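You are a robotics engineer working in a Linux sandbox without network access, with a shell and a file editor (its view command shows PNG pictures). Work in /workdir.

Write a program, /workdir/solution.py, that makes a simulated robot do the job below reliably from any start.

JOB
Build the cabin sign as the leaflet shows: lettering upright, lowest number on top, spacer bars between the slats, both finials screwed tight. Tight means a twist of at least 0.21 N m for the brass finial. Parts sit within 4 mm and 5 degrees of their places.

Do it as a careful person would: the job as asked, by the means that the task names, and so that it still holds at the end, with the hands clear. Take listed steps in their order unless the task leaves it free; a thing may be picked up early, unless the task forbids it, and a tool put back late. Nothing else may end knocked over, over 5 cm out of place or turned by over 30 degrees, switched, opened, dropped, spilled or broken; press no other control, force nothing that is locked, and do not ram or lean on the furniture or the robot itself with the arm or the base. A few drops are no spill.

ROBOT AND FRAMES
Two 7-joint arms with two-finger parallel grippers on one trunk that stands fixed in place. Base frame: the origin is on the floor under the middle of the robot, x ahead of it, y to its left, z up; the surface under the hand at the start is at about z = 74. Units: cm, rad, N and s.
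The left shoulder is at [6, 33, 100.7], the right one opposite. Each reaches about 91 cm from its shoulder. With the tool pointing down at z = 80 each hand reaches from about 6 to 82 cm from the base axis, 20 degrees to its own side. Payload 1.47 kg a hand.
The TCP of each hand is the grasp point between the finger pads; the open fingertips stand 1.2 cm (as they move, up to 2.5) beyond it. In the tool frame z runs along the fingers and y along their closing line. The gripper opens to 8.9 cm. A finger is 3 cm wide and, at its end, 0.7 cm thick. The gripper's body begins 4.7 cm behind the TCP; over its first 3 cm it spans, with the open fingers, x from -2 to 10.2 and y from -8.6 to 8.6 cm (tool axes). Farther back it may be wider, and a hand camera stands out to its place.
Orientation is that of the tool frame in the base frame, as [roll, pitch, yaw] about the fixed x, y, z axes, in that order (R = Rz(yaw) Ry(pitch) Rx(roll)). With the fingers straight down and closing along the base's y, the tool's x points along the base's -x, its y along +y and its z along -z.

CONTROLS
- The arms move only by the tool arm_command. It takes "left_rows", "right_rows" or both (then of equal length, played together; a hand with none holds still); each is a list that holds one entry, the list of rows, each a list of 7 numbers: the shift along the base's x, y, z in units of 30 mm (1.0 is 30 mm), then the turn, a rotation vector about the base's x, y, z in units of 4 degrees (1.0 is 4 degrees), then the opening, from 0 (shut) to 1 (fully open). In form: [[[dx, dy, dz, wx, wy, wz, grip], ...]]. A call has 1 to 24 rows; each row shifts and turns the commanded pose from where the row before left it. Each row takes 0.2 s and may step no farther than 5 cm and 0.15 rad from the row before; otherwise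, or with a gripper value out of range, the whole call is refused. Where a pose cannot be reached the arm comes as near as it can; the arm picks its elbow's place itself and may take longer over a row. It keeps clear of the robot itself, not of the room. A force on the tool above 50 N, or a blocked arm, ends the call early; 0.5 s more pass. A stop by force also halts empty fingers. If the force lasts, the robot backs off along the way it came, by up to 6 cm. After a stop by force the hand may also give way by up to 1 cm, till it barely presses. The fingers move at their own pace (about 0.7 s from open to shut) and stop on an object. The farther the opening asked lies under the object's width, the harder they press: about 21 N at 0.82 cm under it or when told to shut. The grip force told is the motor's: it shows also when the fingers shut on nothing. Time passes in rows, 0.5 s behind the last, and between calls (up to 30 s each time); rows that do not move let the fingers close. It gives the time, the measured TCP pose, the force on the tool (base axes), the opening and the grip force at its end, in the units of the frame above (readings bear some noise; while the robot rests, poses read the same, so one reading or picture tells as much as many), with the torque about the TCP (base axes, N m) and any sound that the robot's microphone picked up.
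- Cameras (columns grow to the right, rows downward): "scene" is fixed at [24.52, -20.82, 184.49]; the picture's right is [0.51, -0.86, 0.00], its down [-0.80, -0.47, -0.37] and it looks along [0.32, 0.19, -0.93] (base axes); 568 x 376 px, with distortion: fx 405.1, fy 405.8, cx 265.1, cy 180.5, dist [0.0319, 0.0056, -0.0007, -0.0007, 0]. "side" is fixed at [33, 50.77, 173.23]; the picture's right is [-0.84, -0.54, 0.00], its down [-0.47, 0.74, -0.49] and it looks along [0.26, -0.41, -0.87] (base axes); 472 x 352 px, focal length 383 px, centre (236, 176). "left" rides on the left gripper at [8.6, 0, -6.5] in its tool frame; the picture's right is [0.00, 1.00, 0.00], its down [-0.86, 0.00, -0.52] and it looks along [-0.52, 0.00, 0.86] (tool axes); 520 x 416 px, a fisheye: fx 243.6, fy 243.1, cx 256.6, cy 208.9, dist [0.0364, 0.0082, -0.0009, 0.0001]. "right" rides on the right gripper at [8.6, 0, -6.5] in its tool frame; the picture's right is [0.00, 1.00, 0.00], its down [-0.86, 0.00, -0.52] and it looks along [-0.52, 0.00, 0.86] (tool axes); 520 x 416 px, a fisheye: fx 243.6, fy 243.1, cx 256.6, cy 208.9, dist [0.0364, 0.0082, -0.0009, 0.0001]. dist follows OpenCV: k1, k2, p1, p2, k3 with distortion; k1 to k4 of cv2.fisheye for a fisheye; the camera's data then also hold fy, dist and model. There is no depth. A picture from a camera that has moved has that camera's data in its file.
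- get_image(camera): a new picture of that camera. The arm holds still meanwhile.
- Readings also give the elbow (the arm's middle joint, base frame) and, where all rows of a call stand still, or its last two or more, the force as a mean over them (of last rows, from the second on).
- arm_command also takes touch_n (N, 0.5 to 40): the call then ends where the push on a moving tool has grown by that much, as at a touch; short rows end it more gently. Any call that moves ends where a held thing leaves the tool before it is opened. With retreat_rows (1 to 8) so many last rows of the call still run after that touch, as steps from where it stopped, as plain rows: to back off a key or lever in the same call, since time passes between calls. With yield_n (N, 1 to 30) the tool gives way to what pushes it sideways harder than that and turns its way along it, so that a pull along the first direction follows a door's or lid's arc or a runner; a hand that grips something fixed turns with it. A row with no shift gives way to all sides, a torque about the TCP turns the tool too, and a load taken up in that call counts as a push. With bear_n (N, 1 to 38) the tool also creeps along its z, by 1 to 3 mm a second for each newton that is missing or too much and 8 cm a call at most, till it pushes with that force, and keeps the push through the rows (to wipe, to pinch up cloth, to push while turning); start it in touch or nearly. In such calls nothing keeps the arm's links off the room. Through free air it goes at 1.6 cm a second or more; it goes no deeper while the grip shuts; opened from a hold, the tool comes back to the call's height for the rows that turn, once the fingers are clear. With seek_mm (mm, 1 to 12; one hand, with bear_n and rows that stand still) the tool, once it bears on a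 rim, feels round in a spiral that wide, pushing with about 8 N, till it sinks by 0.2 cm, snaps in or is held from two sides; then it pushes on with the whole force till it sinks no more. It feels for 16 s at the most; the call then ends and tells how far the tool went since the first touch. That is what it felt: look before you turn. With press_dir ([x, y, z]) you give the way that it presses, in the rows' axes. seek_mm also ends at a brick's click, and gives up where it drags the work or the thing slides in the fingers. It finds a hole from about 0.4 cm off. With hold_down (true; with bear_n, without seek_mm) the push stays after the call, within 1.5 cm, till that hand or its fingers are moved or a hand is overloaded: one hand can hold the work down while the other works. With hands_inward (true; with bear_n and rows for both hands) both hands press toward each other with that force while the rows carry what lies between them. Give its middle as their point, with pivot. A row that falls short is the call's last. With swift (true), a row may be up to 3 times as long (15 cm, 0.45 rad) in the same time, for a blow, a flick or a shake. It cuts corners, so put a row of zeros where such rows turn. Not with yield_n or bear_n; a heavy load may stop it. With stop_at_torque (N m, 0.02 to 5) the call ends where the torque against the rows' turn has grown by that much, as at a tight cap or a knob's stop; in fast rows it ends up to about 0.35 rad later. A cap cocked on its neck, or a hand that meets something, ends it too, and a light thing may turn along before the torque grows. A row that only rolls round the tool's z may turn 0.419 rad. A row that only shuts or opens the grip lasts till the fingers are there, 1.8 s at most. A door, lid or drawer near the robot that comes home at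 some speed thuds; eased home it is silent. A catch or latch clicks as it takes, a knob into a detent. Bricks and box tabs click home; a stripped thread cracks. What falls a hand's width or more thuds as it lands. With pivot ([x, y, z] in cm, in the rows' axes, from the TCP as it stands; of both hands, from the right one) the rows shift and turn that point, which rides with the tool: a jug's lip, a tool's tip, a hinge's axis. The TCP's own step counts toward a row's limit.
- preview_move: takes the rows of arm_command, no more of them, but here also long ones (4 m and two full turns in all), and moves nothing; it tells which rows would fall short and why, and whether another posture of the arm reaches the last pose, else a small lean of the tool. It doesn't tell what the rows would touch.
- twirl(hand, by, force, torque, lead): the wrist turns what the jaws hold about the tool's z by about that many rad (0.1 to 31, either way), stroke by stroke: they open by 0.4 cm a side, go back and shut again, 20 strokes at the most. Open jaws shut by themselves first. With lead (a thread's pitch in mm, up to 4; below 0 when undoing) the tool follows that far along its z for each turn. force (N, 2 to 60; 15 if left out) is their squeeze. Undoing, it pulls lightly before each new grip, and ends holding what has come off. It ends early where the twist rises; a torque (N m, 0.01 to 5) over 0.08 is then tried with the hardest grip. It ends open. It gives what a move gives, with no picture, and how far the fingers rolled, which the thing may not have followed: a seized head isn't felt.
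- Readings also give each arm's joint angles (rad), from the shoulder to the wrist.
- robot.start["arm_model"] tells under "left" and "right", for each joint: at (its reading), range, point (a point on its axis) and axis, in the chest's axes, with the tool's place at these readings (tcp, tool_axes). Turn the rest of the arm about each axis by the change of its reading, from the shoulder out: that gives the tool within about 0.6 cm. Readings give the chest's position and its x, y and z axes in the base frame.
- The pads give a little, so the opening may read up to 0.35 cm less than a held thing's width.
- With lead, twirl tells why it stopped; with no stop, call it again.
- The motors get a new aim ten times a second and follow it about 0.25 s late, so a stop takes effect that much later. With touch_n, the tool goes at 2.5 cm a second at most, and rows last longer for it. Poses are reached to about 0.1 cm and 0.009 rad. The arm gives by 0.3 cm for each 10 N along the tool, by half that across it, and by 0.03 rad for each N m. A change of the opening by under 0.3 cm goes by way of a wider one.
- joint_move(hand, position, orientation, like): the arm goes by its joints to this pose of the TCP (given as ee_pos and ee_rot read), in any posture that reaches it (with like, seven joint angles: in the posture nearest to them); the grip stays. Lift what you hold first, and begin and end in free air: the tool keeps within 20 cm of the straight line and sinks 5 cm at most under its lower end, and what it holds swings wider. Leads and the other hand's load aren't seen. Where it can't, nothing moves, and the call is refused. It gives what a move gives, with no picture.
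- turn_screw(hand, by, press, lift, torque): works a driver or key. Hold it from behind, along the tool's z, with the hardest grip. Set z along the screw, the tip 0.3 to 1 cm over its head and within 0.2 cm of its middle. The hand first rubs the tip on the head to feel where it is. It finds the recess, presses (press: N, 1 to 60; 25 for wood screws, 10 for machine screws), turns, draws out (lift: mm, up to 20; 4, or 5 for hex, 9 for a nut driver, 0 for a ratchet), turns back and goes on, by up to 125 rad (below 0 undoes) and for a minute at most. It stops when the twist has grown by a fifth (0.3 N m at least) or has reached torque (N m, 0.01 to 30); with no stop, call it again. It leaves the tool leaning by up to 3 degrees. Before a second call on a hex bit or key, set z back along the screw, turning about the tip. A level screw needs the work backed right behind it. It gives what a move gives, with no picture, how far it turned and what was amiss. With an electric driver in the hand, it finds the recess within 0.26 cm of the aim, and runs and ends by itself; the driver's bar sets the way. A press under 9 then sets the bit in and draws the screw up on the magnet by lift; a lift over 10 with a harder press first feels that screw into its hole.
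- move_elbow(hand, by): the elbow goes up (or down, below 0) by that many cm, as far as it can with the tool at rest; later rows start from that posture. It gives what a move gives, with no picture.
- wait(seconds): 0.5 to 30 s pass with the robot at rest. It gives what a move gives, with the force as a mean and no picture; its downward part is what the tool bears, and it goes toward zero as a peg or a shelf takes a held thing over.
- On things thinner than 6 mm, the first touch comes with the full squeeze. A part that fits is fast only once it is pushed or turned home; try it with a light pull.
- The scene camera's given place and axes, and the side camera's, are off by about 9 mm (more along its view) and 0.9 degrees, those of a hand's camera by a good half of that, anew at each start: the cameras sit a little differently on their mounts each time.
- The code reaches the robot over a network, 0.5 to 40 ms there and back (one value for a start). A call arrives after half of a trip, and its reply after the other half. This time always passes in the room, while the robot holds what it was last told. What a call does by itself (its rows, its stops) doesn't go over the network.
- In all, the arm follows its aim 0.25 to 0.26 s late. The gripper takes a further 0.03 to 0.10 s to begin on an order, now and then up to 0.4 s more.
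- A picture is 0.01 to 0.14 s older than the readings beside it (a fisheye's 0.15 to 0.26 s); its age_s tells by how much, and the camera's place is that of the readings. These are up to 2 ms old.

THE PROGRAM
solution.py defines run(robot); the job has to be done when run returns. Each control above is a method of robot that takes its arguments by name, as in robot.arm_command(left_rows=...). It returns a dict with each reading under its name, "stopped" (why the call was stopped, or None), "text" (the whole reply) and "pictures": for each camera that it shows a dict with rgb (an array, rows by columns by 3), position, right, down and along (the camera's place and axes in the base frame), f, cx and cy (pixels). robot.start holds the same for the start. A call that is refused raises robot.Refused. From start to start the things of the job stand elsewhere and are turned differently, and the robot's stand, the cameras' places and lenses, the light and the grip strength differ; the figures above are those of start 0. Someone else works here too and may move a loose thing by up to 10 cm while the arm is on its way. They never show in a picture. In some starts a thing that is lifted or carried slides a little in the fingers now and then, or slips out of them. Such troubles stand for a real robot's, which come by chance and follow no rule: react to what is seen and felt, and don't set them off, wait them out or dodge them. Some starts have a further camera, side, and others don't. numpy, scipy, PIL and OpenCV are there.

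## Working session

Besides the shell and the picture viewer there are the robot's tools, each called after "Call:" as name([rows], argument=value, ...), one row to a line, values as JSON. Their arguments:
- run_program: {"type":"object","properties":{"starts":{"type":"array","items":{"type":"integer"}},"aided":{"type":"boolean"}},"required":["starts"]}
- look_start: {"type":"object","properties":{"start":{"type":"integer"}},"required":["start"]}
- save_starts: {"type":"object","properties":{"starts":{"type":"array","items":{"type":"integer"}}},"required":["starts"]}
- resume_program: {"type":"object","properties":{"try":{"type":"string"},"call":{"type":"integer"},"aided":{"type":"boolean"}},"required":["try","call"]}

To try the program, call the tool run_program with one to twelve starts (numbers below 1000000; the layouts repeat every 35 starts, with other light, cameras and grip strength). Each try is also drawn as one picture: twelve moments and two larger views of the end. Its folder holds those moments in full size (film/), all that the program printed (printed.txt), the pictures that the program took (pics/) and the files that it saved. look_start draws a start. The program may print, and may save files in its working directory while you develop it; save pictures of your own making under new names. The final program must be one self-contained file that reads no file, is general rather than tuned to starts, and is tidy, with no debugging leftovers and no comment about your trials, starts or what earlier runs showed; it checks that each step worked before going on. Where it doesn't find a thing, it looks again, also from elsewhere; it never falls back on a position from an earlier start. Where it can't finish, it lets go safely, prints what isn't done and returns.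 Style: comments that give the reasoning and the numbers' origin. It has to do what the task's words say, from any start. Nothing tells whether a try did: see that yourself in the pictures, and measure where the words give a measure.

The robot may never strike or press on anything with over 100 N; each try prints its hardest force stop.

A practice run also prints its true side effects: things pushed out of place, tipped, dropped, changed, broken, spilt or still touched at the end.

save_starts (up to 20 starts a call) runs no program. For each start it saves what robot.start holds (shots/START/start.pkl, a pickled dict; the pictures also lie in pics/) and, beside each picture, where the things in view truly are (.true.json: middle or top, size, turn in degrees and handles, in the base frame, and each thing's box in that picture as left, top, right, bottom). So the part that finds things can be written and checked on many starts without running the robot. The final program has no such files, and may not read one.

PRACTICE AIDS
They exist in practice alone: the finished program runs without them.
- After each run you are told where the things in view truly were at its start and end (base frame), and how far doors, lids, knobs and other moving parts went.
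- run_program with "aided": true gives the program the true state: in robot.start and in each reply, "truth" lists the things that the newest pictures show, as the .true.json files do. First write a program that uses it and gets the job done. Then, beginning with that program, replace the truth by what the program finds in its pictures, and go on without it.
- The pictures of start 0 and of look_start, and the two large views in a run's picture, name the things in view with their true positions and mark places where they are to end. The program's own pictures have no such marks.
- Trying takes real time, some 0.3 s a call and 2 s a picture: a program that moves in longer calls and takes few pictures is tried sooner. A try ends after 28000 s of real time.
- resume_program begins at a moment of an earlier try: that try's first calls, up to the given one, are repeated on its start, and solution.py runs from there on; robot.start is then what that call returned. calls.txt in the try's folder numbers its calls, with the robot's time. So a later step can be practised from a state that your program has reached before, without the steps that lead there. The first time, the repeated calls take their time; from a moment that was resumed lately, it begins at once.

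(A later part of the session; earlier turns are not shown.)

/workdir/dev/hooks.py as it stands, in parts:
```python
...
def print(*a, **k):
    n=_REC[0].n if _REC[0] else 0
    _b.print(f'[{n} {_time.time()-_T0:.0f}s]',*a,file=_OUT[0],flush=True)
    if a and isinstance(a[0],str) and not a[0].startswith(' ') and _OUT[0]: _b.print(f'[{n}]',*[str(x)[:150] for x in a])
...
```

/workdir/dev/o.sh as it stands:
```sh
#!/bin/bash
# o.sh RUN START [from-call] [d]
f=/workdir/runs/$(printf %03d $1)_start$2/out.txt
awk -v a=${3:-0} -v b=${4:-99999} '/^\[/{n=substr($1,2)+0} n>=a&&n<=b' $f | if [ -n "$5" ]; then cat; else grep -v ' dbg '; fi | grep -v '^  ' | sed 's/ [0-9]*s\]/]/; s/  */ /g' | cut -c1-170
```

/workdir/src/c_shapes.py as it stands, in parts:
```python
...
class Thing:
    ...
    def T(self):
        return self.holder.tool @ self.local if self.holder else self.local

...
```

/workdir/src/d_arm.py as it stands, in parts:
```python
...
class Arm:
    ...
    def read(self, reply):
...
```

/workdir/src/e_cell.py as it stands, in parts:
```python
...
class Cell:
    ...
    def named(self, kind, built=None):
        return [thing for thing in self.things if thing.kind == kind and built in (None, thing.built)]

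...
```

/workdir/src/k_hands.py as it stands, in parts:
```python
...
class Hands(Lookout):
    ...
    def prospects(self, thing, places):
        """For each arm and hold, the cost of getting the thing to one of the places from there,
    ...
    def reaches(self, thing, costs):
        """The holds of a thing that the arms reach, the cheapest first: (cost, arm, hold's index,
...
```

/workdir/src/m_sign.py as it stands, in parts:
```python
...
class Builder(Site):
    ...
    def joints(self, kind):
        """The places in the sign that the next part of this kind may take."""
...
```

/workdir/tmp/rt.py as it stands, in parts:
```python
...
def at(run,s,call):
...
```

```bash
cd /workdir && cat src/l_site.py src/g_fit.py
```

```text
# --------------------------------------------------------------------------------------
# Drawing the plinth within reach.
# --------------------------------------------------------------------------------------
# The plinth is wider than the fingers open, so it is pinched between a mortise and the outside.
# It follows like a trailer whose axle is this far behind the mortise.
TRAIL = 23.0
TOW_LIMIT = 22.0  # N; the plinth slides at 5 to 8
CLEARING_COST = 2.0  # handlings that it takes to get a loose part out of the plinth's way


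def pinches(end):
    """Holds of the plinth by one end, as (tool pose, width). A finger is wider than the
    mortise, so the hand leans, and the finger's lowest corner is at the mortise's mouth."""
    mouth = end * SPAN * X + PLINTH[2] / 2 * Z
    for out, side, lean in itertools.product((end * X, Y, -Y), (1, -1), (-50, -40, -30, 30, 40, 50)):
        width = np.abs(out) @ PLINTH / 2 - out @ mouth - MORTISE / 2
        turn = axes(-Z, side * np.cross(Z, out))
        # Off the middle by so much, the corner gets deepest before its two edges meet the rim.
        aside = np.sign(lean) * np.cos(2 * lean * DEG) * MORTISE / 2 * turn[:, 0]
        corner = pose(mouth + out * (MORTISE + width) / 2 - aside, turn @ rot(lean * DEG * Y))
        yield corner @ pose((np.sign(lean) * FINGER_HALF_WIDTH, 0, -TIP)), width


class Site(Hands):
    def upright_reach(self):
        """How far from its shoulder a hand gets, pointing down, above the finished sign."""
        radii, top = np.arange(40, 90, 0.5), TABLE_Z + 28
        foot = self.left.chain.shoulder * [1, 1, 0]
        near = np.array([pointing_down(foot + (radius, 0, top)) for radius in radii])
        return radii[self.strokes(self.left, near, pose(3 * Z) @ near)[1]].max()

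    def awkwardness(self, ends, margin):
        """For N pairs of mortises: about how many extra handlings a sign on them takes."""
        shares = 0.5 + np.array([-SPAN, SPAN, -8, 8, -3, 3])[:, None] / (2 * SPAN)
        points = ends[:, :1] + shares * (ends[:, 1:] - ends[:, :1])
        beyond = np.array([norm((points - arm.chain.shoulder)[..., :2]) for arm in self.arms])
        beyond += margin - self.upright_reach
        studs, off_centre, centre = beyond[..., :2], beyond[..., 2:].min(2), beyond[..., 4:].min(2)
        # A finial needs an upright hand; it lies on the left, and else goes by way of the table.
        # A bar is held near its middle, or less well off centre, or goes from hand to hand.
        never = np.maximum(np.c_[studs.min(0), off_centre.min(0)], 0).sum(1)
        return ((studs[0] > 0).sum(1) + (centre > 0).sum(0) + 2 * (off_centre > 0).sum(0)
                + 10 * (never > 0) + never)

    def room_maps(self):
        """Over the table in steps of 1 cm from (0, -100): the distances to its front edge, to
        what has to stay where it is, and to the loose parts."""
        x, y = np.meshgrid(np.arange(130.0), np.arange(-100.0, 100))
        points = np.c_[x.ravel(), y.ravel(), np.full(x.size, TABLE_Z)]
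        fixed = [self.room[-1], *(box for kind in COVERED for box in self.named(kind)[0].boxes())]
        loose = [box for part in self.loose for box in part.boxes()]
        return np.dstack([x - self.front + 1.5] + [
            np.min([Boxes(boxes).distance(points + z * Z) for z in (0.5, 2, 3.5)], 0).reshape(x.shape)
            for boxes in (fixed, loose)])

    def next_pull(self, clearing_cost):
        """The first of up to three pulls that make the work easiest (beam search): the pairs
        of mortises along it, the towed one first. None if the plinth is best left alone."""
        def room(ends):
            along = unit(ends[:, 1] - ends[:, 0])[:, None]
            points = ends.mean(1)[:, None] + rim[:, :1] * along + rim[:, 1:2] * np.cross(Z, along)
            return sample(maps, points[..., :2] + (0, 100)).min(1)

        maps, rim = self.room_maps(), skin((np.eye(4), PLINTH / 2 * [1, 1, 0]), 2.0)
        ends = carry(self.plinth.T, [[SPAN * X, -SPAN * X]])
        needed = np.clip(room(ends) - 0.2, np.minimum(room(ends), (-99, 0.1, 0.1)), 1.5)
        best, plans, spent = (self.awkwardness(ends, 1.0)[0], None), [None], np.zeros(1)
        for _ in range(3):
            origin, end, way = np.reshape(np.mgrid[:len(ends), :2, :24], (3, -1))
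            steps = np.array([heading(k * 15 * DEG) for k in range(24)])[way]
            path = [np.stack([ends[origin, end], ends[origin, 1 - end]], 1)]
            blocked, costs = np.zeros((len(origin), 3), bool), []
            for length in range(1, 21):
                towed, other = path[-1].transpose(1, 0, 2)
                back = unit(TRAIL * unit(other - towed) - steps)
                path.append(np.stack([towed + steps, towed + steps + 2 * SPAN * back], 1))
                blocked |= room(path[-1]) < needed
                costs.append(spent[origin] + 0.8 + length / 20 + blocked @ (99, 99, clearing_cost)
                             + 99 * (length < 3))
            path, costs = np.array(path), np.array(costs)
            totals = costs.ravel() + self.awkwardness(path[1:].reshape(-1, 2, 3), 2.5)
            kept = np.argsort(totals + RANDOM.random(len(totals)) * (totals > totals.min()) * 3)[:60]
            last, which = np.unravel_index(kept, costs.shape)
            plans = [path[:n + 2, k] if plans[origin[k]] is None else plans[origin[k]]
                     for n, k in zip(last, which)]
            ends, spent = path[last + 1, which], costs[last, which]
            best = min(best, (totals.min(), plans[0]), key=operator.itemgetter(0))
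            DEBUG.append(("pull", round(totals.min(), 2), round(best[0], 2), *ends[0, :, :2]))
        return best[1]

    def tow(self, end, poses):
        """Takes the plinth by one end, and draws it through these poses."""
        plinth, options, obstacles = self.plinth, [], self.obstacles([self.plinth])
        way = np.array([shifted(poses[0], STAND_OFF * Z), *poses, shifted(poses[-1], STAND_OFF * Z)])
        for arm, (hold, width) in itertools.product(self.arms, pinches(end)):
            postures, good = self.strokes(arm, way @ hold, way @ hold)
            postures = postures[:, 0]
            if good.all() and np.abs(np.diff(postures, axis=0)).max() < 0.6:
                room = arm.clearance(postures, obstacles, width + 1.2).min()
                cost = 1 / arm.chain.room(postures).min() + 3 / room + 1 / postures[:, 3].min()
                options += [(cost, arm, hold, width, postures)] * int(room > 1.2)
        if not options:
            raise NoWay("no hand can tow the plinth")
        _, arm, hold, width, postures = min(options, key=operator.itemgetter(0))
        self.handled = plinth
        self.travel(arm, way[0] @ hold, postures[0], postures)
        if not track(plinth, [self.look(arm)], self.things) or strayed(poses[0], plinth.T):
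            raise Trouble("the plinth is not where it was")
        arm.fingers(width + 1.2)
        arm.correct(shifted(plinth.T @ hold, 1.5 * Z))
        arm.line(shifted(plinth.T @ hold, -2 * Z), pace=0.15, touch_n=TOUCH)
        print("   hooked", arm.side, hold[:3, 2], arm.tool[:3, 3] - (plinth.T @ hold)[:3, 3], arm.force)
        if arm.tool[2, 3] < (plinth.T @ hold)[2, 3] - 0.7:
            arm.line(shifted(arm.aim, 0.2 * Z))  # the fingers grow by that much as they shut
            arm.fingers(0)
            print("   pinched", arm.gap, width, arm.force)
            tools = poses @ hold
            if abs(arm.gap - width) < 0.6:
                arm.rows([(B[:3, 3] - A[:3, 3], rotvec(B[:3, :3] @ A[:3, :3].T))
                          for A, B in zip(tools, tools[1:])], touch_n=TOW_LIMIT)
            print("   towed", arm.tool[:3, 3] - tools[-1, :3, 3], arm.gap, arm.force, arm.moment)
            plinth.local = poses[norm(tools[:, :2, 3] - arm.tool[:2, 3]).argmin()]
            arm.fingers(width + 1.0)
            arm.aim = arm.tool.copy()
        arm.glide(shifted(arm.aim, STAND_OFF * Z), pace=1.0)

    def prepare_site(self):
        """Draws the plinth as near as the work needs, with loose parts taken out of its way."""
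        clearing_cost = CLEARING_COST
        for _ in range(8):
            path = self.next_pull(clearing_cost)
            if path is None:
                return
            sense = np.sign((path[0, 0] - path[0, 1]) @ self.plinth.T[:3, 0])
            poses = np.array([pose(ends.mean(0), axes(Z, sense * (ends[0] - ends[1]))) for ends in path])
            swept = [(T, PLINTH / 2) for T in poses]
            in_way = [part for part in self.loose if Boxes(swept[1:]).distance(part.skin()).min()
                      < min(Boxes(swept[:1]).distance(part.skin()).min() - 0.3, 0.5)]
            if in_way:
                try:
                    self.put_aside(in_way[0], [(T, half + 2) for T, half in swept])
                except NoWay:
                    if in_way[0].holder or clearing_cost > CLEARING_COST:
                        raise
                    clearing_cost = 99
                continue
            print(f"drawing the plinth {norm(path[-1, 0] - path[0, 0]):.0f} cm nearer")
            self.tow(sense, poses)
            self.seek(self.plinth)
            print("   towed from", *path[0, :, :2], "aim", *path[-1, :, :2], "got", *carry(self.plinth.T, [sense * SPAN * X, -sense * SPAN * X])[:, :2])


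# --------------------------------------------------------------------------------------
# Fitting known shapes to the edges in several pictures at once.
# --------------------------------------------------------------------------------------
class Trace:
    """The edges that one thing should show in one picture."""

    def __init__(self, view, thing, known):
        self.view, self.thing = view, thing
        if thing.kind == "stud":  # it is part of a post, which must not seem to hide it
            known = [other for other in known if other.kind != "post"]
        T, known = view.place_of(thing), dict.fromkeys([thing, *known])
        points, along, out = thing.shape.outline(carry(inv(T), view.eye))
        uv, shown = view.sees(carry(T, points))
        run = (view.project(carry(T, points + 0.01 * along)) - uv) / 0.01
        shown &= norm(run) > 2  # pixels to the cm; less means that the edge is seen end on
        sights = carry(T, points + 0.05 * out) - view.eye
        shown[shown] = view.boxes(known).meet(view.eye, sights[shown]) > 1
        self.points, out, self.uv, self.run = points[shown], out[shown], uv[shown], unit(run[shown])
        across = self.run[:, ::-1] * [1, -1]
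        beside = carry(T, self.points + 0.3 * out)
        self.across = across * np.sign(((view.project(beside) - self.uv) * across).sum(1))[:, None]
        # From close by, edges are blurred and every error looms larger, so all lengths in the
        # picture count in units of this many pixels.
        self.zoom = np.hypot(1, 16 / norm(sights[shown]))[:, None]
        self.under = (out @ T[2, :3] < -0.4) & (thing.holder is None)
        self.at_end = np.abs(out @ thing.shape.long_axis) > 0.5
        # The rim: where the thing's own colour should end.
        colour = thing.shape.colour
        alike = [other for other in known if other.shape.colour == colour]
        own = Boxes([(pose(middle), half) for middle, half, c in thing.shape.boxes if c == colour])
        self.rim = view.boxes(alike).meet(view.eye, beside - view.eye) > 9
        self.rim &= (own.distance(self.points) < 0.01) | (thing.kind in ("finial", "stud"))

    def profile(self, image, steps):
        lines = self.uv[:, None] + np.asarray(steps)[:, None] * (self.zoom * self.across)[:, None]
        return sum(sample(image, lines + k * self.run[:, None]) for k in (-1, 0, 1)) / 3

    def agreement(self):
        """Per point, half for the thing's colour ending there and half for a crisp edge.
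        Edges inside the rim have only their crispness to show."""
        chance = self.profile(self.view.chance[self.thing.shape.colour], (-3, -1.8, 2, 3.5))
        self.match(2)
        crisp = self.weight * np.exp(-norm((self.found - self.uv) / self.zoom) ** 2)
        ends = chance @ [0.5, 0.5, -0.5, -0.5]
        return np.where(self.rim, np.where(self.under, ends, (ends + crisp) / 2), 1.5 * np.minimum(crisp, 0.5))

    def match(self, reach):
        """Finds each point's edge within so many pixels across it: the steepest change of
        colour, preferably near, and on the rim preferably where the thing's colour ends."""
        steps = np.arange(-reach - 1, reach + 1.1, 0.5)
        colours = self.profile(self.view.image, steps)
        slope = ndimage.gaussian_filter1d(norm(colours[:, 2:] - colours[:, :-2]), 0.8, axis=1)
        before, here, after, steps = slope[:, :-2], slope[:, 1:-1], slope[:, 2:], steps[2:-2]
        chance = self.view.chance[self.thing.shape.colour]
        ends = np.clip(self.profile(chance, steps - 2) - self.profile(chance, steps + 2), 0, 1)
        # Inner edges are too easily taken for wood grain until the pose is nearly right.
        trust = np.minimum(np.where(self.rim, 0.2, 0.5 if reach < 4 else 0.1)[:, None] + 1.2 * ends, 1)
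        merit = (here > after) * (here >= before) * here * trust * np.exp(-(steps / reach) ** 2)
        best = np.arange(len(merit)), merit.argmax(1)
        a, b, c = before[best], here[best], after[best]
        offset = steps[best[1]] + np.clip((a - c) / np.minimum(a - 2 * b + c, -1e-6), -1, 1) / 4
        self.found = self.uv + offset[:, None] * self.zoom * self.across
        # Slopes under 2 grey levels a pixel are grain.
        self.weight = (merit[best] > 0) * np.clip((b - 2) / 10, 0, 1) * trust[best]
        # A lower edge is often lost in shade, and must not take the upper one's place then.
        off = (self.found[:, None] - self.uv) / self.zoom
        taken = ((np.abs((off * self.run).sum(2)) < 8) & (np.abs(self.run @ self.run.T) > 0.95)
                 & (np.abs((off * self.across).sum(2)) < np.abs(offset)[:, None] + 0.7) & ~self.under)
        self.weight *= np.where(self.under, 0.5 * ~taken.any(1), 1)

    def equations(self):
        """The misses, and their slopes for small moves of the thing, the view and the camera."""
        view, across = self.view, self.across / self.zoom
        T = view.T
        M = inv(T) @ view.place_of(self.thing)
        seen = carry(M, self.points)
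        uv = view.camera.pixels(seen + 1e-3 * np.eye(4, 3)[:, None])
        slope = ((uv[:3] - uv[3]) * across).sum(2).T / 1e-3
        own, shift, turn = slope @ M[:3, :3], -slope, -np.cross(seen, slope)
        return ((self.found - uv[3]) * across).sum(1), {
            self.thing: np.hstack([own, np.cross(self.points, own)]), view: np.hstack([shift, turn]),
            view.camera: np.hstack([shift, turn, shift @ T[:3, :3].T, turn @ T[:3, :3].T])}


def stiffness(thing):
    """How firmly a fit holds each of a thing's six freedoms at its value, in square pixels
    per square cm or rad. What rests level can only slide and turn on its support, and what is
    held between the pads (to 0.03 cm and 0.005 rad). A round thing's turn doesn't show."""
    if thing.holder:
        pinched = np.abs(thing.local[1, :3]) > 0.7
        firm = np.r_[1 + 1e3 * pinched, 30 + 4e4 * ~pinched]
    else:
        upright = np.abs(thing.T[2, :3]) > 0.7
        firm = np.r_[1 + 1e5 * upright * thing.level, 30 + 1e7 * ~upright * thing.level]
    if thing.kind == "post" and thing.built:
        firm = np.array([200, 200, 1e5, 5e4, 5e4, 1e4])  # its mortise allows 0.1 cm and 3 degrees
    elif thing.built:
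        firm[3] = 1e7  # grooves and studs leave a bar no room to roll
    if thing.kind in ("finial", "stud"):
        firm = np.r_[(10, 10, 40, 1e3, 1e3) if thing.holder else np.maximum(firm[:5], 10), 1e7]
    return firm


def fit(things, views, known, reaches, calibrate=False, nudge=False):
    """Moves the things until their edges lie on those in the pictures (Gauss-Newton with
    Cauchy weights, matching anew for each reach). If asked, the cameras' errors are found
    too, or each view may give a little, so that things are measured against each other."""
    firmness = {thing: stiffness(thing) for thing in things}
    for view in views:
        if calibrate:  # mounts are off by about 0.5 cm and 0.01 rad, footings by a fifth of it
            firmness[view.camera] = np.repeat([3, 1e4, 75, 2e5], 3)
        if nudge:  # 0.06 cm and 0.001 rad remain after that
            firmness[view] = np.repeat([300, 1e6], 3)
    ends = np.cumsum([len(values) for values in firmness.values()])
    slots = dict(zip(firmness, np.split(np.arange(ends[-1]), ends)))
    firm, moved = np.concatenate(list(firmness.values())), np.zeros(ends[-1])
    for reach in reaches:
        traces = [Trace(view, thing, known) for view in views for thing in things]
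        traces = [trace for trace in traces if len(trace.uv)]
        for trace in traces:
            trace.match(reach)
        for tolerance in (reach / 2, reach / 3, reach / 4):
            H, b = np.diag(firm), -firm * moved
            for trace in traces:
                miss, slopes = trace.equations()
                weight = trace.weight / (1 + (miss / tolerance) ** 2)
                own = np.concatenate([slots[key] for key in slopes if key in slots])
                J = np.hstack([slopes[key] for key in slopes if key in slots])
                H[np.ix_(own, own)] += J.T @ (J * weight[:, None])
                b[own] += J.T @ (weight * miss)
            step = np.linalg.solve(H, b)
            moved += step
            for key, own in slots.items():
                key.move(step[own])


def edge_marks(thing, views, known):
    """For a thing's edge points in view: their agreement, which of them are on its rim, and
    which at its ends."""
    traces = [Trace(view, thing, known) for view in views]
    return [np.concatenate(column)
            for column in zip(*((trace.agreement(), trace.rim, trace.at_end) for trace in traces))]


def support(thing, views, known):
    """From 0 to 1: how much of a thing's rim the pictures show where it is believed to be."""
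    marks, rim, _ = edge_marks(thing, views, known)
    return marks[rim].sum() / (rim.sum() + 8)  # a handful of points prove nothing
```

```bash
cd /workdir && dev/o.sh 27 39 0 400 | grep -E 'black|slat 14|checkpoint' | head -30; cat tmp/rt.py | head -30
```

```text
[40] review slat 14 [ 34.75 -34.42 76.73] False lost
[56] == checkpoint post
[121] == checkpoint post
[165] == checkpoint blue
[200] == checkpoint spacer
[234] == checkpoint red
[269] == checkpoint spacer
[301] == checkpoint black
[312] there is no room to draw the slat 14 out
[325] review slat 14 [ 34.62 -32.09 76.6 ] True lost
[325] == checkpoint black
[357] the slat 14 has been moved to a free spot
[357] == checkpoint black
[358] there is no room to draw the slat 14 out
[371] review slat 14 [37.83 15.1 75.8 ] True lost
[371] == checkpoint black
[381] there is no room to draw the slat 14 out
[393] review slat 14 [37.83 15.08 75.8 ] True lost
[393] == checkpoint black
exec(open('/workdir/dev/off.py').read())
def at(run,s,call):
    c,_=snap(run,s,[call]); n=0
    for name,kw,d,t in load(run,s)[1:]:
        if name=='note' or 'refused' in d: continue
        n+=1
        if n>call: break
        if name!='get_image':
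            for a in c.arms: a.read(d); a.aim=a.tool.copy()
    return c
if __name__=='__main__':
  for call in (79,161):
    c=at(19,42,call)
    for a in c.arms:
        print(a.side,a.held,a.tool[:3,3],a.tool[:3,2],a.q,a.gap)
    print(c.plinth.T[:3,3],c.middle)
```

View /workdir/runs/027_start39/film.png

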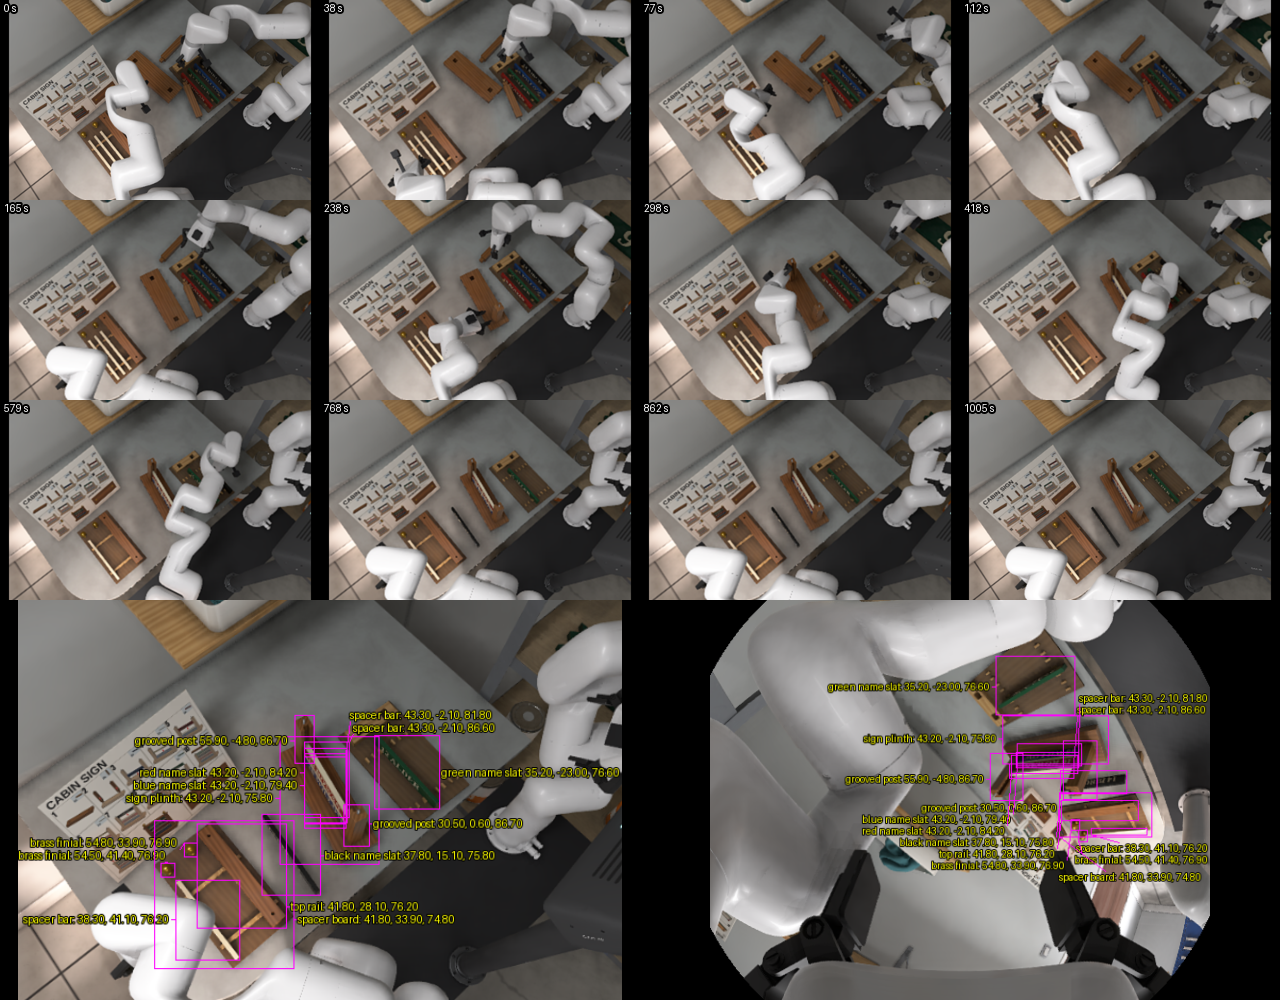

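```bash
cd /workdir && dev/o.sh 27 39 290 360 d | cut -c1-150 | head -70; cat > tmp/t1.py <<'E'
exec(open('/workdir/tmp/rt.py').read().split("if __name__")[0])
c=at(27,39,381)
for t in c.things: print(t,t.T[:3,3],t.T[:3,2],t.built,t.sure,t.level)
b=c.named('black')[0]
J=c.joints('black'); print(len(J),[ (j.T[:3,3],j.hover) for j in J])
costs=c.prospects(b,J); print([np.isfinite(v).sum() for v in costs.values()])
print(len(c.reaches(b,costs)))
E
export OMP_NUM_THREADS=1; python tmp/t1.py
```

```text
[290] at 0.3 [0.08 0.03 0.41] [0.08 0. 0.35]
[291] entered [ 0.03 0.12 -0.68] [ 0.03 0.09 -0.74] [-0.1 -1. 0.3] [-0.01 -0.01 0. ]
[294] dbg track spacer [48.31 0.63 0.82]
[294] dbg -> [48.31 0.63 0.82] [0.04 0. ]
[294] dbg track post [39.55 0.46 0.53]
[294] dbg -> [39.55 0.46 0.53] [0.11 0. ]
[294] dbg track post [40.37 0.45 0.56]
[294] dbg -> [40.37 0.45 0.56] [0.15 0. ]
[294] off [ 0.02 -0. -0.77] [ 0.02 0.02 -0.76] turn [ 0.26 0.02 -0.05] hold [ 3.04 -0. 2.1 ] mouths [54.73 -4.39] [31.63 0.55]
[296] seat [-1.6 -1. 0.8] [-0.03 0.03 -0.05] [ 0.07 -0.01 0.07]
[301] dbg track post [55.97 0.51 0.68]
[301] dbg -> [55.97 0.51 0.68] [0.07 0. ]
[301] dbg track post [83.18 0.5 0.63]
[301] dbg -> [83.18 0.5 0.63] [0.08 0. ]
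[301] dbg track spacer [80.15 0.75 0.5 ]
[301] dbg -> [80.15 0.75 0.5 ] [0.15 0. ]
[301] built True [-0. -0.03 0.03] [-0. -0.16 -0.2 ]
[301] == checkpoint black
[311] dbg black [ 0.35 0.47 -0.05 0.15 0. 0.15 -0.03 -0.77 -0.56 0.28 0.21 0.04 -0.13 -1.39 0.1 0.31 0.31 0.2 0.47 0.47 0.47 0.47 -0.06 0.47 0.31 0.31
[311] dbg text 0.30035062015936337
[311] dbg text 0.30035062015936337
[312] no free way for the left arm
[312] there is no room to draw the slat 14 out
[325] dbg track black [20.18 0.37 0.21]
[325] dbg -> [20.18 0.37 0.21] [0.16 0.01]
[325] review slat 14 [ 34.62 -32.09 76.6 ] True lost
[325] == checkpoint black
[337] dbg black [ 0.69 0.66 0.13 -0.06 0.12]
[337] dbg track black [122.94 0.61 0.5 ]
[337] dbg -> [122.94 0.61 0.5 ] [0. 0.]
[337] dbg text 0.23678161560137134
[340] dbg track black [39.36 0.77 0.81]
[340] dbg -> [39.36 0.77 0.81] [0.05 0. ]
[346] the right arm cannot go the way that was planned
[350] dbg track black [7.67 0.39 0.18]
[350] dbg -> [7.67 0.39 0.18] [0.28 0.03]
[350] dbg text 0.0
[357] dbg track black [20.22 0.49 -0.07]
[357] dbg -> [20.22 0.49 -0.07] [0.19 0.01]
[357] the slat 14 has been moved to a free spot
[357] == checkpoint black
[358] no free way for the right arm
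[358] there is no room to draw the slat 14 out
slat board [ 38.67 -25.5   74.4 ] [ 0. -0.  1.] False True True
spacer board [41.78 33.94 74.4 ] [-0.  0.  1.] False True True
plinth [43.2  -2.14 75.79] [-0.  0.  1.] False True True
slat 16 [43.26 -2.13 84.2 ] [-0.  0.  1.] True True True
slat 12 [ 35.07 -22.96  76.6 ] [-0.  0.  1.] False True True
slat 18 [43.28 -2.12 79.4 ] [-0.  0.  1.] True True True
finial [54.42 41.47 77.55] [-0.  0.  1.] False True True
finial [54.75 33.92 77.55] [-0.  0.  1.] False True True
spacer [43.27 -2.11 86.6 ] [-0.  0.  1.] True True True
spacer [38.21 41.13 76.2 ] [-0.  0.  1.] False True True
spacer [43.22 -2.23 81.79] [-0.  0.  1.] True True True
rail [41.77 28.13 76.2 ] [-0.  0.  1.] False True True
post [55.99 -4.8  86.7 ] [0. 0. 1.] True True True
post [30.51  0.61 86.69] [-0.  0.  1.] True True True
slat 14 [37.83 15.1  75.8 ] [-0.  0.  1.] False False True
2 [(array([43.25, -2.08, 89.  ]), np.float64(13.0)), (array([43.25, -2.08, 89.  ]), np.float64(13.0))]
[np.int64(364), np.int64(364)]
1900
```

```bash
cd /workdir && cat src/e_cell.py src/i_look.py
```

```text
# --------------------------------------------------------------------------------------
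# The work cell: what stands where, and how an arm gets about without touching it.
# --------------------------------------------------------------------------------------
# The bench's furniture in cm from the point midway between the two boards, a few cm larger
# than it measures, since the boards lie up to 2 cm off their usual spots.
TABLE_FRONT, TABLE_BACK, TABLE_HALF_WIDTH = -20.0, 58.0, 59.0
FURNITURE = [((TABLE_FRONT - 4, -63, TABLE_Z - 6), (62, 63, TABLE_Z)),  # table top
             ((31, -46, 104), (62, 14, 140)),  # wall shelf with its brackets and basket
             ((27, -75, 148), (62, 45, 190)),  # upper shelf
             ((57, -90, 60), (70, 90, 190)),  # wall
             ((-90, -100, 40), (12, -61.5, 190))]  # rack; the elbow needs all the room here
# The plate that both arms stand on, and the pole between them, in the base frame.
ROBOT_BODY = [((-20, -48, 60), (15, 48, 76)), ((-12, -5, 74), (2, 5, 190))]


def pointing_down(point, yaw=0.0):
    return pose(point, axes(-Z, heading(yaw)))


class Cell:
    def __init__(self, robot):
        self.robot = robot
        self.left, self.right = self.arms = [Arm(robot, "left"), Arm(robot, "right")]
        self.left.other, self.right.other = self.right, self.left
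        self.things = []
        self.middle = None
        # Until the bench has been seen, keep off the rack's side and above anything on the bench.
        self.room = [box_between(*ends) for ends in (*ROBOT_BODY, ((-40, -90, 40), (75, -48, 190)))]
        self.unseen = [box_between((18, -70, 60), (110, 75, TABLE_Z + 22.6))]

    def furnish(self, slat_board, spacer_board):
        """Places the furniture and the leaflet, once the boards' poses are known."""
        self.middle = (slat_board[:3, 3] + spacer_board[:3, 3]) / 2 * [1, 1, 0]
        del self.room[len(ROBOT_BODY):]
        self.room += [box_between(self.middle + low, self.middle + high) for low, high in FURNITURE]
        # The leaflet, 42 cm wide and 30 cm long, leans back by 29 degrees from a line 19 to
        # 22 cm behind the spacer board's middle.
        foot = pose(spacer_board[:3, 3] * [1, 1, 0] + [18.0, 0, TABLE_Z], rot(29 * DEG * Y))
        self.room.append((foot @ pose((4, 0, 14)), np.array([4, 24.5, 17.5])))

    def named(self, kind, built=None):
        return [thing for thing in self.things if thing.kind == kind and built in (None, thing.built)]

    @property
    def plinth(self):
        return self.named("plinth")[0]

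    @property
    def front(self):
        return self.middle[0] + TABLE_FRONT

    @property
    def loose(self):
        """The parts that lie about."""
        return [thing for thing in self.things
                if thing.kind not in HEAVY and not thing.built and not thing.holder]

    def sign_box(self, half_width):
        """The room above the plinth that the sign takes."""
        half = np.array([SPAN + POST_WIDTH / 2, half_width, (POST_HEIGHT + STUD_LENGTH) / 2])
        return self.plinth.T @ pose((PLINTH[2] / 2 + half[2]) * Z), half

    def besides(self, thing):
        return [other for other in self.things if other is not thing]

    def obstacles(self, without=(), extra=()):
        """Everything but the arms, the things in the hands and those named."""
        skip = [*without, self.left.held, self.right.held]
        boxes = [box for thing in self.things if thing not in skip for box in thing.boxes()]
        return Boxes(self.room + self.unseen + boxes + list(extra))

    @staticmethod
    def bulk(arm):
        return arm.boxes() + (arm.held.boxes() if arm.held else [])

    @staticmethod
    def way_is_free(arm, a, b, obstacles):
        """Checks the straight way in joint space. It has to keep 2 cm off things, less only
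        near an end that is closer than that itself."""
        # No joint moves any point of hand or load faster than these radii.
        travel = np.abs(b - a) @ [70, 70, 35, 55, 35, 40, 17]
        postures = np.linspace(a, b, int(travel / 4) + 3)
        load = arm.load()
        first, last = arm.clearance(postures[[0, -1]], obstacles, arm.gap, load)
        gone = np.linspace(0, travel, len(postures))
        needed = np.minimum(2.0, np.minimum(first + 0.04 * gone, last + 0.04 * gone[::-1]) - 0.3)
        order = sorted(range(1, len(postures) - 1), key=lambda k: (k % 8 != 4, k % 2))
        return all(arm.clearance(postures[k], obstacles, arm.gap, load)[0] >= needed[k]
                   for k in order)

    def route(self, arm, goal, obstacles):
        """Postures that lead to the posture goal: the shortest free path over a few raised
        and drawn-in versions of its ends (Dijkstra, checking edges only when they are due)."""
        nodes = [arm.q, goal]
        for q in (arm.q, goal, (arm.q + goal) / 2):
            T = arm.chain.forward(q)[0][0]
            inward = unit((arm.chain.shoulder + 30 * X - T[:3, 3]) * [1, 1, 0])
            moves = [up * Z + back * inward
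                     for up, back in ((7, 0), (15, 0), (26, 0), (8, 8), (18, 10), (28, 16), (5, 20))]
            moves += [-10 * T[:3, 2], 12 * inward - 10 * T[:3, 2], 4 * Z - 14 * X]
            raised, good = arm.chain.solve([shifted(T, move) for move in moves], q)
            nodes += list(raised[good & (arm.chain.room(raised) > 0.03)])
            nodes.append(np.array([wrap(q[0] + q[2]) / 2, -0.5, 0, 1.9, 0, 1.7, q[6]]))
        roomy = arm.clearance(np.array(nodes), obstacles, arm.gap, arm.load()) > 2.0
        roomy[:2] = True
        # A load is kept over the table if that can be done.
        overboard = arm.chain.forward(nodes)[0][:, 0, 3] < (self.front + 8 if arm.held else -99)
        shunned = overboard | arm.chain.cramped(np.array(nodes))
        queue, done = [(0.0, [0])], set()
        while queue:
            cost, path = heapq.heappop(queue)
            here = path[-1]
            if here in done or (here and not self.way_is_free(arm, nodes[path[-2]], nodes[here],
                                                               obstacles)):
                continue
            if here == 1:
                return [nodes[k] for k in path[1:]]
            done.add(here)
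            for k in np.flatnonzero(roomy):
                step = 1 + norm(nodes[k] - nodes[here]) + 5 * shunned[k]
                heapq.heappush(queue, (cost + step, path + [k]))
        return None

    def travel(self, arm, goal, q, sweep=()):
        """Takes the tool to the pose goal in the posture q. If the other arm is in the way of
        that, or of the postures in sweep that are to follow, it is parked first, and if the two
        are entangled, both are."""
        for yielding in (None, arm.other, arm, arm.other):
            if yielding is arm or (yielding and not yielding.held):
                with contextlib.suppress(NoWay):
                    self.park(yielding)
            other = self.bulk(arm.other)
            room = arm.clearance(np.array([q, *sweep]), Boxes(other), arm.gap, arm.load()).min()
            path = room > (0.5 if yielding else 1.5) and self.route(arm, q, self.obstacles(extra=other))
            if path:
                return self.follow(arm, path, goal)
        raise NoWay(f"no free way for the {arm.side} arm")

    @staticmethod
    def follow(arm, path, goal):
        """joint_move refuses ways that stray 20 cm from the straight line or sag 5 cm, so
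        legs that come near that are halved, and so are long legs that it refuses anyway."""
        path = list(path)
        while path:
            tools = arm.chain.forward(np.linspace(arm.q, path[0], 9))[0]
            points = tools[:, :3, 3]
            strays = norm(points - np.linspace(points[0], points[-1], 9)).max()
            sags = min(points[0, 2], points[-1, 2]) - points[:, 2].min()
            if strays < 14 and sags < 3 and arm.swing(path[0], tools[-1] if path[1:] else goal):
                path.pop(0)
            elif norm(path[0] - arm.q) > 0.3:
                path.insert(0, (arm.q + path[0]) / 2)
            else:
                raise NoWay(f"the {arm.side} arm cannot go the way that was planned")

    def park(self, arm):
        """Draws a hand back to its own side, high above the table."""
        obstacles = self.obstacles(extra=self.bulk(arm.other))
        side = np.sign(arm.chain.shoulder[1])
        for x, y in ((30, 48), (30, 42), (28, 36), (27, 34), (26, 31)):
            goal = pointing_down((x, side * y, 114))
            q = arm.chain.solve(goal)[0][0]
            if arm.clearance(q, obstacles, FULL_GAP, arm.load())[0] > 2.5:
                if apart(arm.tool, goal)[0] < 1:
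                    return
                path = self.route(arm, q, obstacles)
                if path:
                    return self.follow(arm, path, goal)
        raise NoWay(f"the {arm.side} arm cannot draw back")



# --------------------------------------------------------------------------------------
# Taking the cameras to where they can see.
# --------------------------------------------------------------------------------------
KIT = ["slat board", "spacer board", "plinth", "red", "green", "blue", "finial", "finial",
       "spacer", "spacer", "spacer", "rail", "post", "post", "black"]  # the easiest to tell first
# Views of the bench from 40 cm above it: the camera's x and y, its lean, and the picture's up.
# A camera sees 46 cm ahead and 60 cm to either side from there; three headings for each camera
# tell its mount's error from the things' places. The first views are placed from the robot's
# base, the others from the point between the boards.
FIRST_VIEWS = {"left": [((52, 22), (0, 0), 0), ((44, 30), (0, 0), -25)],
               "right": [((52, -20), (0, 0), 0), ((44, -30), (0, 0), 25)]}
BENCH_VIEWS = {"left": [((4, 2), (0.1, 0), -15), ((-4, 12), (0, 0.15), -75),
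                        ((-2, 22), (0, 0), 80), ((-4, 42), (0, -0.1), -10)],
               "right": [((10, -16), (0.1, 0.1), 15), ((-4, -28), (0, 0), -80),
                         ((-4, -48), (0, 0.1), 80), ((-2, -50), (0.1, 0), 0)]}


class Lookout(Cell):
    def look(self, arm):
        arm.settle()
        return View(arm, self.robot.get_image(camera=arm.side)["pictures"][arm.side])

    def tour(self, stations, origin):
        """Pictures from those of the stations that a free hand can get to."""
        views = []
        for arm in self.arms:
            for place, lean, up in stations[arm.side] * (not arm.held):
                along = np.r_[lean, -1]
                camera = pose(origin + (*place, TABLE_Z + 40), axes(along, np.cross(along, heading(up * DEG))))
                goal = camera @ inv(MOUNT)
                q, good = arm.chain.solve(goal)
                if good[0] and arm.chain.room(q)[0] > 0.05 and arm.clearance(q, self.obstacles(), FULL_GAP)[0] > 1:
                    with contextlib.suppress(NoWay):
                        self.travel(arm, goal, q[0])
                        arm.fingers(FULL_GAP)
                        views.append(self.look(arm))
        return views

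    def aim_camera(self, arm, spots, distance, wish, keep_off=()):
        """Takes a camera to where it sees the spots from about this distance. wish gives the
        cost of each direction from the spots to the camera."""
        middle = np.mean(spots, 0)
        bearing, rise, far, roll = np.reshape(np.meshgrid(
            np.arange(0, 360, 20) * DEG, np.array([25, 40, 55, 72]) * DEG, [1, 1.25, 1.6],
            np.arange(0, 360, 45) * DEG), (4, -1))
        out = np.c_[np.cos(bearing) * np.cos(rise), np.sin(bearing) * np.cos(rise), np.sin(rise)]
        cameras = np.tile(np.eye(4), (len(out), 1, 1))
        cameras[:, :3, 3] = middle + distance * far[:, None] * out
        # Tipped by 15 degrees, so that the spots show above the camera's own fingers.
        cameras[:, :3, :3] = Rotation.from_euler("ZYZ", np.c_[bearing, -np.pi / 2 - rise, roll]
                                                 ).as_matrix() @ rot(-15 * DEG * X)
        rays = unit((spots - cameras[:, None, :3, 3]) @ cameras[:, :3, :3])
        framed = (rays[..., 2] > 0.6) & (rays[..., 1] > -0.68) & (rays[..., 1] < 0.16)
        goals = cameras @ inv(MOUNT)
        q, good = arm.chain.solve(goals)
        cost = (wish(out) + 1.5 * far - 6 * framed.mean(1) + 0.12 * norm(q - arm.q)
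                + 5 * arm.chain.cramped(q))
        good &= arm.chain.room(q) > 0.1
        obstacles = self.obstacles(extra=[*self.bulk(arm.other), *keep_off])
        robot, choices = Boxes(arm.other.boxes()), []
        for k in sorted(np.flatnonzero(good), key=cost.item):
            if len(choices) < 25 and arm.clearance(q[k], obstacles, FULL_GAP, arm.load())[0] > 2.2:
                eye = cameras[k, :3, 3]
                choices.append((cost[k] + 6 * np.mean(robot.meet(eye, spots - eye) < 1), k))
        for _, k in sorted(choices)[:6]:
            path = self.route(arm, q[k], self.obstacles(extra=self.bulk(arm.other)))
            if path:
                self.follow(arm, path, goals[k])
                return arm.fingers(FULL_GAP)
        raise NoWay(f"the {arm.side} camera cannot get a view")

    def circle(self, spots, distance, count, arms=(), rise=0.8, facing=(0, 0, 0)):
        """Pictures of some spots from different sides, by the free hands, the nearer first.
        rise is the sine of the wanted elevation, facing a side that is preferred."""
        middle, views = np.mean(spots, 0), []

        def wish(out):
            alike = [out @ unit(view.eye - middle) for view in views]
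            return (4 * np.max([np.zeros(len(out)), *alike], 0) + 3 * np.abs(out[:, 2] - rise)
                    - 8 * np.minimum(out @ facing, 0.6))

        free = sorted((arm for arm in arms or self.arms if not arm.held), key=lambda arm: norm(arm.chain.shoulder - middle))
        for arm in free:
            with contextlib.suppress(NoWay):
                if len(views) < count and not arm.other.held and norm(arm.other.tool[:3, 3] - middle) < 45:
                    self.park(arm.other)
                while len(views) < count:
                    self.aim_camera(arm, spots, distance, wish)
                    views.append(self.look(arm))
        if not views:
            raise Trouble("no camera can get a view")
        return views

    def on_bench(self, points):
        """Where things are sought: over the table and a hand's width beyond its front."""
        x, y, _ = (points - self.middle).T
        return ((x > TABLE_FRONT - 8) & (x < TABLE_BACK - 8) & (np.abs(y) < TABLE_HALF_WIDTH + 5)
                & (Boxes(self.room).distance(points) > -0.5))

    def survey(self):
        """Finds the whole kit, and with it how the cameras sit on their mounts."""
        def ahead(points):
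            return (np.abs(points[:, 0] - 52) < 34) & (np.abs(points[:, 1]) < 65)

        def heavy_things(views):
            # Until the cameras are known, edges are some pixels off, so any merit will do.
            found = []
            for kind in KIT[:3]:
                found.append(find(kind, views, found, ahead, least=-1))
                if not found[-1]:
                    raise Lost(f"the {kind} is nowhere to be seen")
            return found

        # A hand may start under a shelf of the rack, so it comes inward before it rises.
        for arm in self.arms:
            _, y, z = arm.tool[:3, 3]
            for way in ((np.clip(y, -35, 35) - y) * Y, max(TABLE_Z + 33 - z, 0) * Z):
                if norm(way) > 1:
                    arm.line(shifted(arm.tool, way), pace=0.5, touch_n=SNAG)
        views = self.tour(FIRST_VIEWS, RANDOM.normal(0, 1, 3))
        self.furnish(*(board.T for board in heavy_things(views)[:2]))
        views += self.tour(BENCH_VIEWS, self.middle)
        heavy = heavy_things(views)
        fit(heavy, views, heavy, (12, 9, 6, 4, 3, 2), calibrate=True)
        self.things, missing = [], []
        for kind in KIT:
            thing = find(kind, views, self.things, self.on_bench)
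            self.things += [thing] * bool(thing)
            missing += [Thing(kind, pose(self.middle))] * (not thing)
        fit(self.things, views, self.things, (3, 2), calibrate=True)
        # What was found early may have been misled by things found since.
        for thing in self.things:
            near = best_views(thing.T, views)
            if support(thing, near, self.things) < 0.6:
                merit, _ = trial(thing.kind, thing.T, near, self.besides(thing))
                self.refind(thing, views, merit)
        self.things += missing
        for thing in missing:
            self.seek(thing)
        self.furnish(self.named("slat board")[0].T, self.named("spacer board")[0].T)
        self.unseen = []
        # Slanting views tell a camera's error along its axis from its arm's error in height.
        for arm in self.arms[::-1]:
            with contextlib.suppress(Trouble):
                views += self.circle(carry(self.plinth.T, CORNERS * PLINTH / 2), 27, 2, [arm], rise=0.6)
        for thing in self.things:
            thing.sure = orient(thing, views, self.things) and thing.level
        fit(self.things, views, self.things, (4, 3, 2, 1.5), calibrate=True)

    def refind(self, thing, views, least=0.35):
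        found = find(thing.kind, views, self.besides(thing), self.on_bench, least)
        if found:
            thing.local, thing.level = found.T, found.level
            thing.sure = orient(thing, views, self.things)
        return bool(found)

    def review(self, views, wanted):
        """Brings all that the pictures show up to date. Returns whether the one wanted was seen."""
        def in_view(thing):
            return sum(view.sees(thing.skin())[1].mean() > 0.85
                       and norm(view.eye - thing.T[:3, 3]) < 55 for view in views) > 1

        before = {thing: thing.T for thing in self.things}
        shown = [thing for thing in self.things
                 if not thing.holder and not thing.built and (thing is wanted or in_view(thing))]
        lost = [thing for thing in shown
                if not track(thing, best_views(thing.T, views), self.things)]
        lost = [thing for thing in lost if not self.refind(thing, views)]
        for part in self.things:
            if part.built:  # it goes where the plinth goes
                part.local = self.plinth.T @ inv(before[self.plinth]) @ part.T
            elif apart(before[part], part.T)[0] > 0.5:
                part.sure = False
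        for post in self.named("post", built=True):
            if in_view(post) and not track(post, views, self.things):
                found = find("post", views, self.besides(post), self.on_bench, 0.45)
                if found and norm(found.T[:3, 3] - post.T[:3, 3]) > 2:
                    post.local = found.T  # it has been knocked out, and nothing holds the bars
                    for part in self.things:
                        if part.built and (part is post or part.kind != "post"):
                            part.built = part.level = part.sure = False
        print("   review", wanted, wanted.T[:3, 3], wanted.level, "lost", *lost)
        return wanted not in lost

    def seek(self, thing):
        """Looks for a thing around where it was last, then all over the bench. Returns the
        pictures."""
        ring = [thing.T[:3, 3] * [1, 1, 0] + TABLE_Z * Z + 15 * heading(k * np.pi / 3) for k in range(6)]
        views = self.circle(np.array(ring), 40, 3)
        if not self.review(views, thing):
            views += self.tour(FIRST_VIEWS, np.zeros(3)) + self.tour(BENCH_VIEWS, self.middle)
            if not self.review(views, thing):
                raise Lost(f"the {thing} is nowhere to be seen")
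        return views

    def study(self, thing):
        """A closer look at a thing that leans, has moved, or has not shown its groove or text."""
        views = self.circle(carry(thing.T, CORNERS * thing.shape.half), 27, 3)
        merit, fitted = trial(thing.kind, thing.T, views, self.besides(thing))
        if merit > 0.35:
            thing.local, thing.level = fitted.T, fitted.level
        if self.refind(thing, views, max(merit + 0.03, 0.35)) or track(thing, views, self.things):
            orient(thing, views, self.things)
            thing.sure = True
        else:
            self.seek(thing)
```

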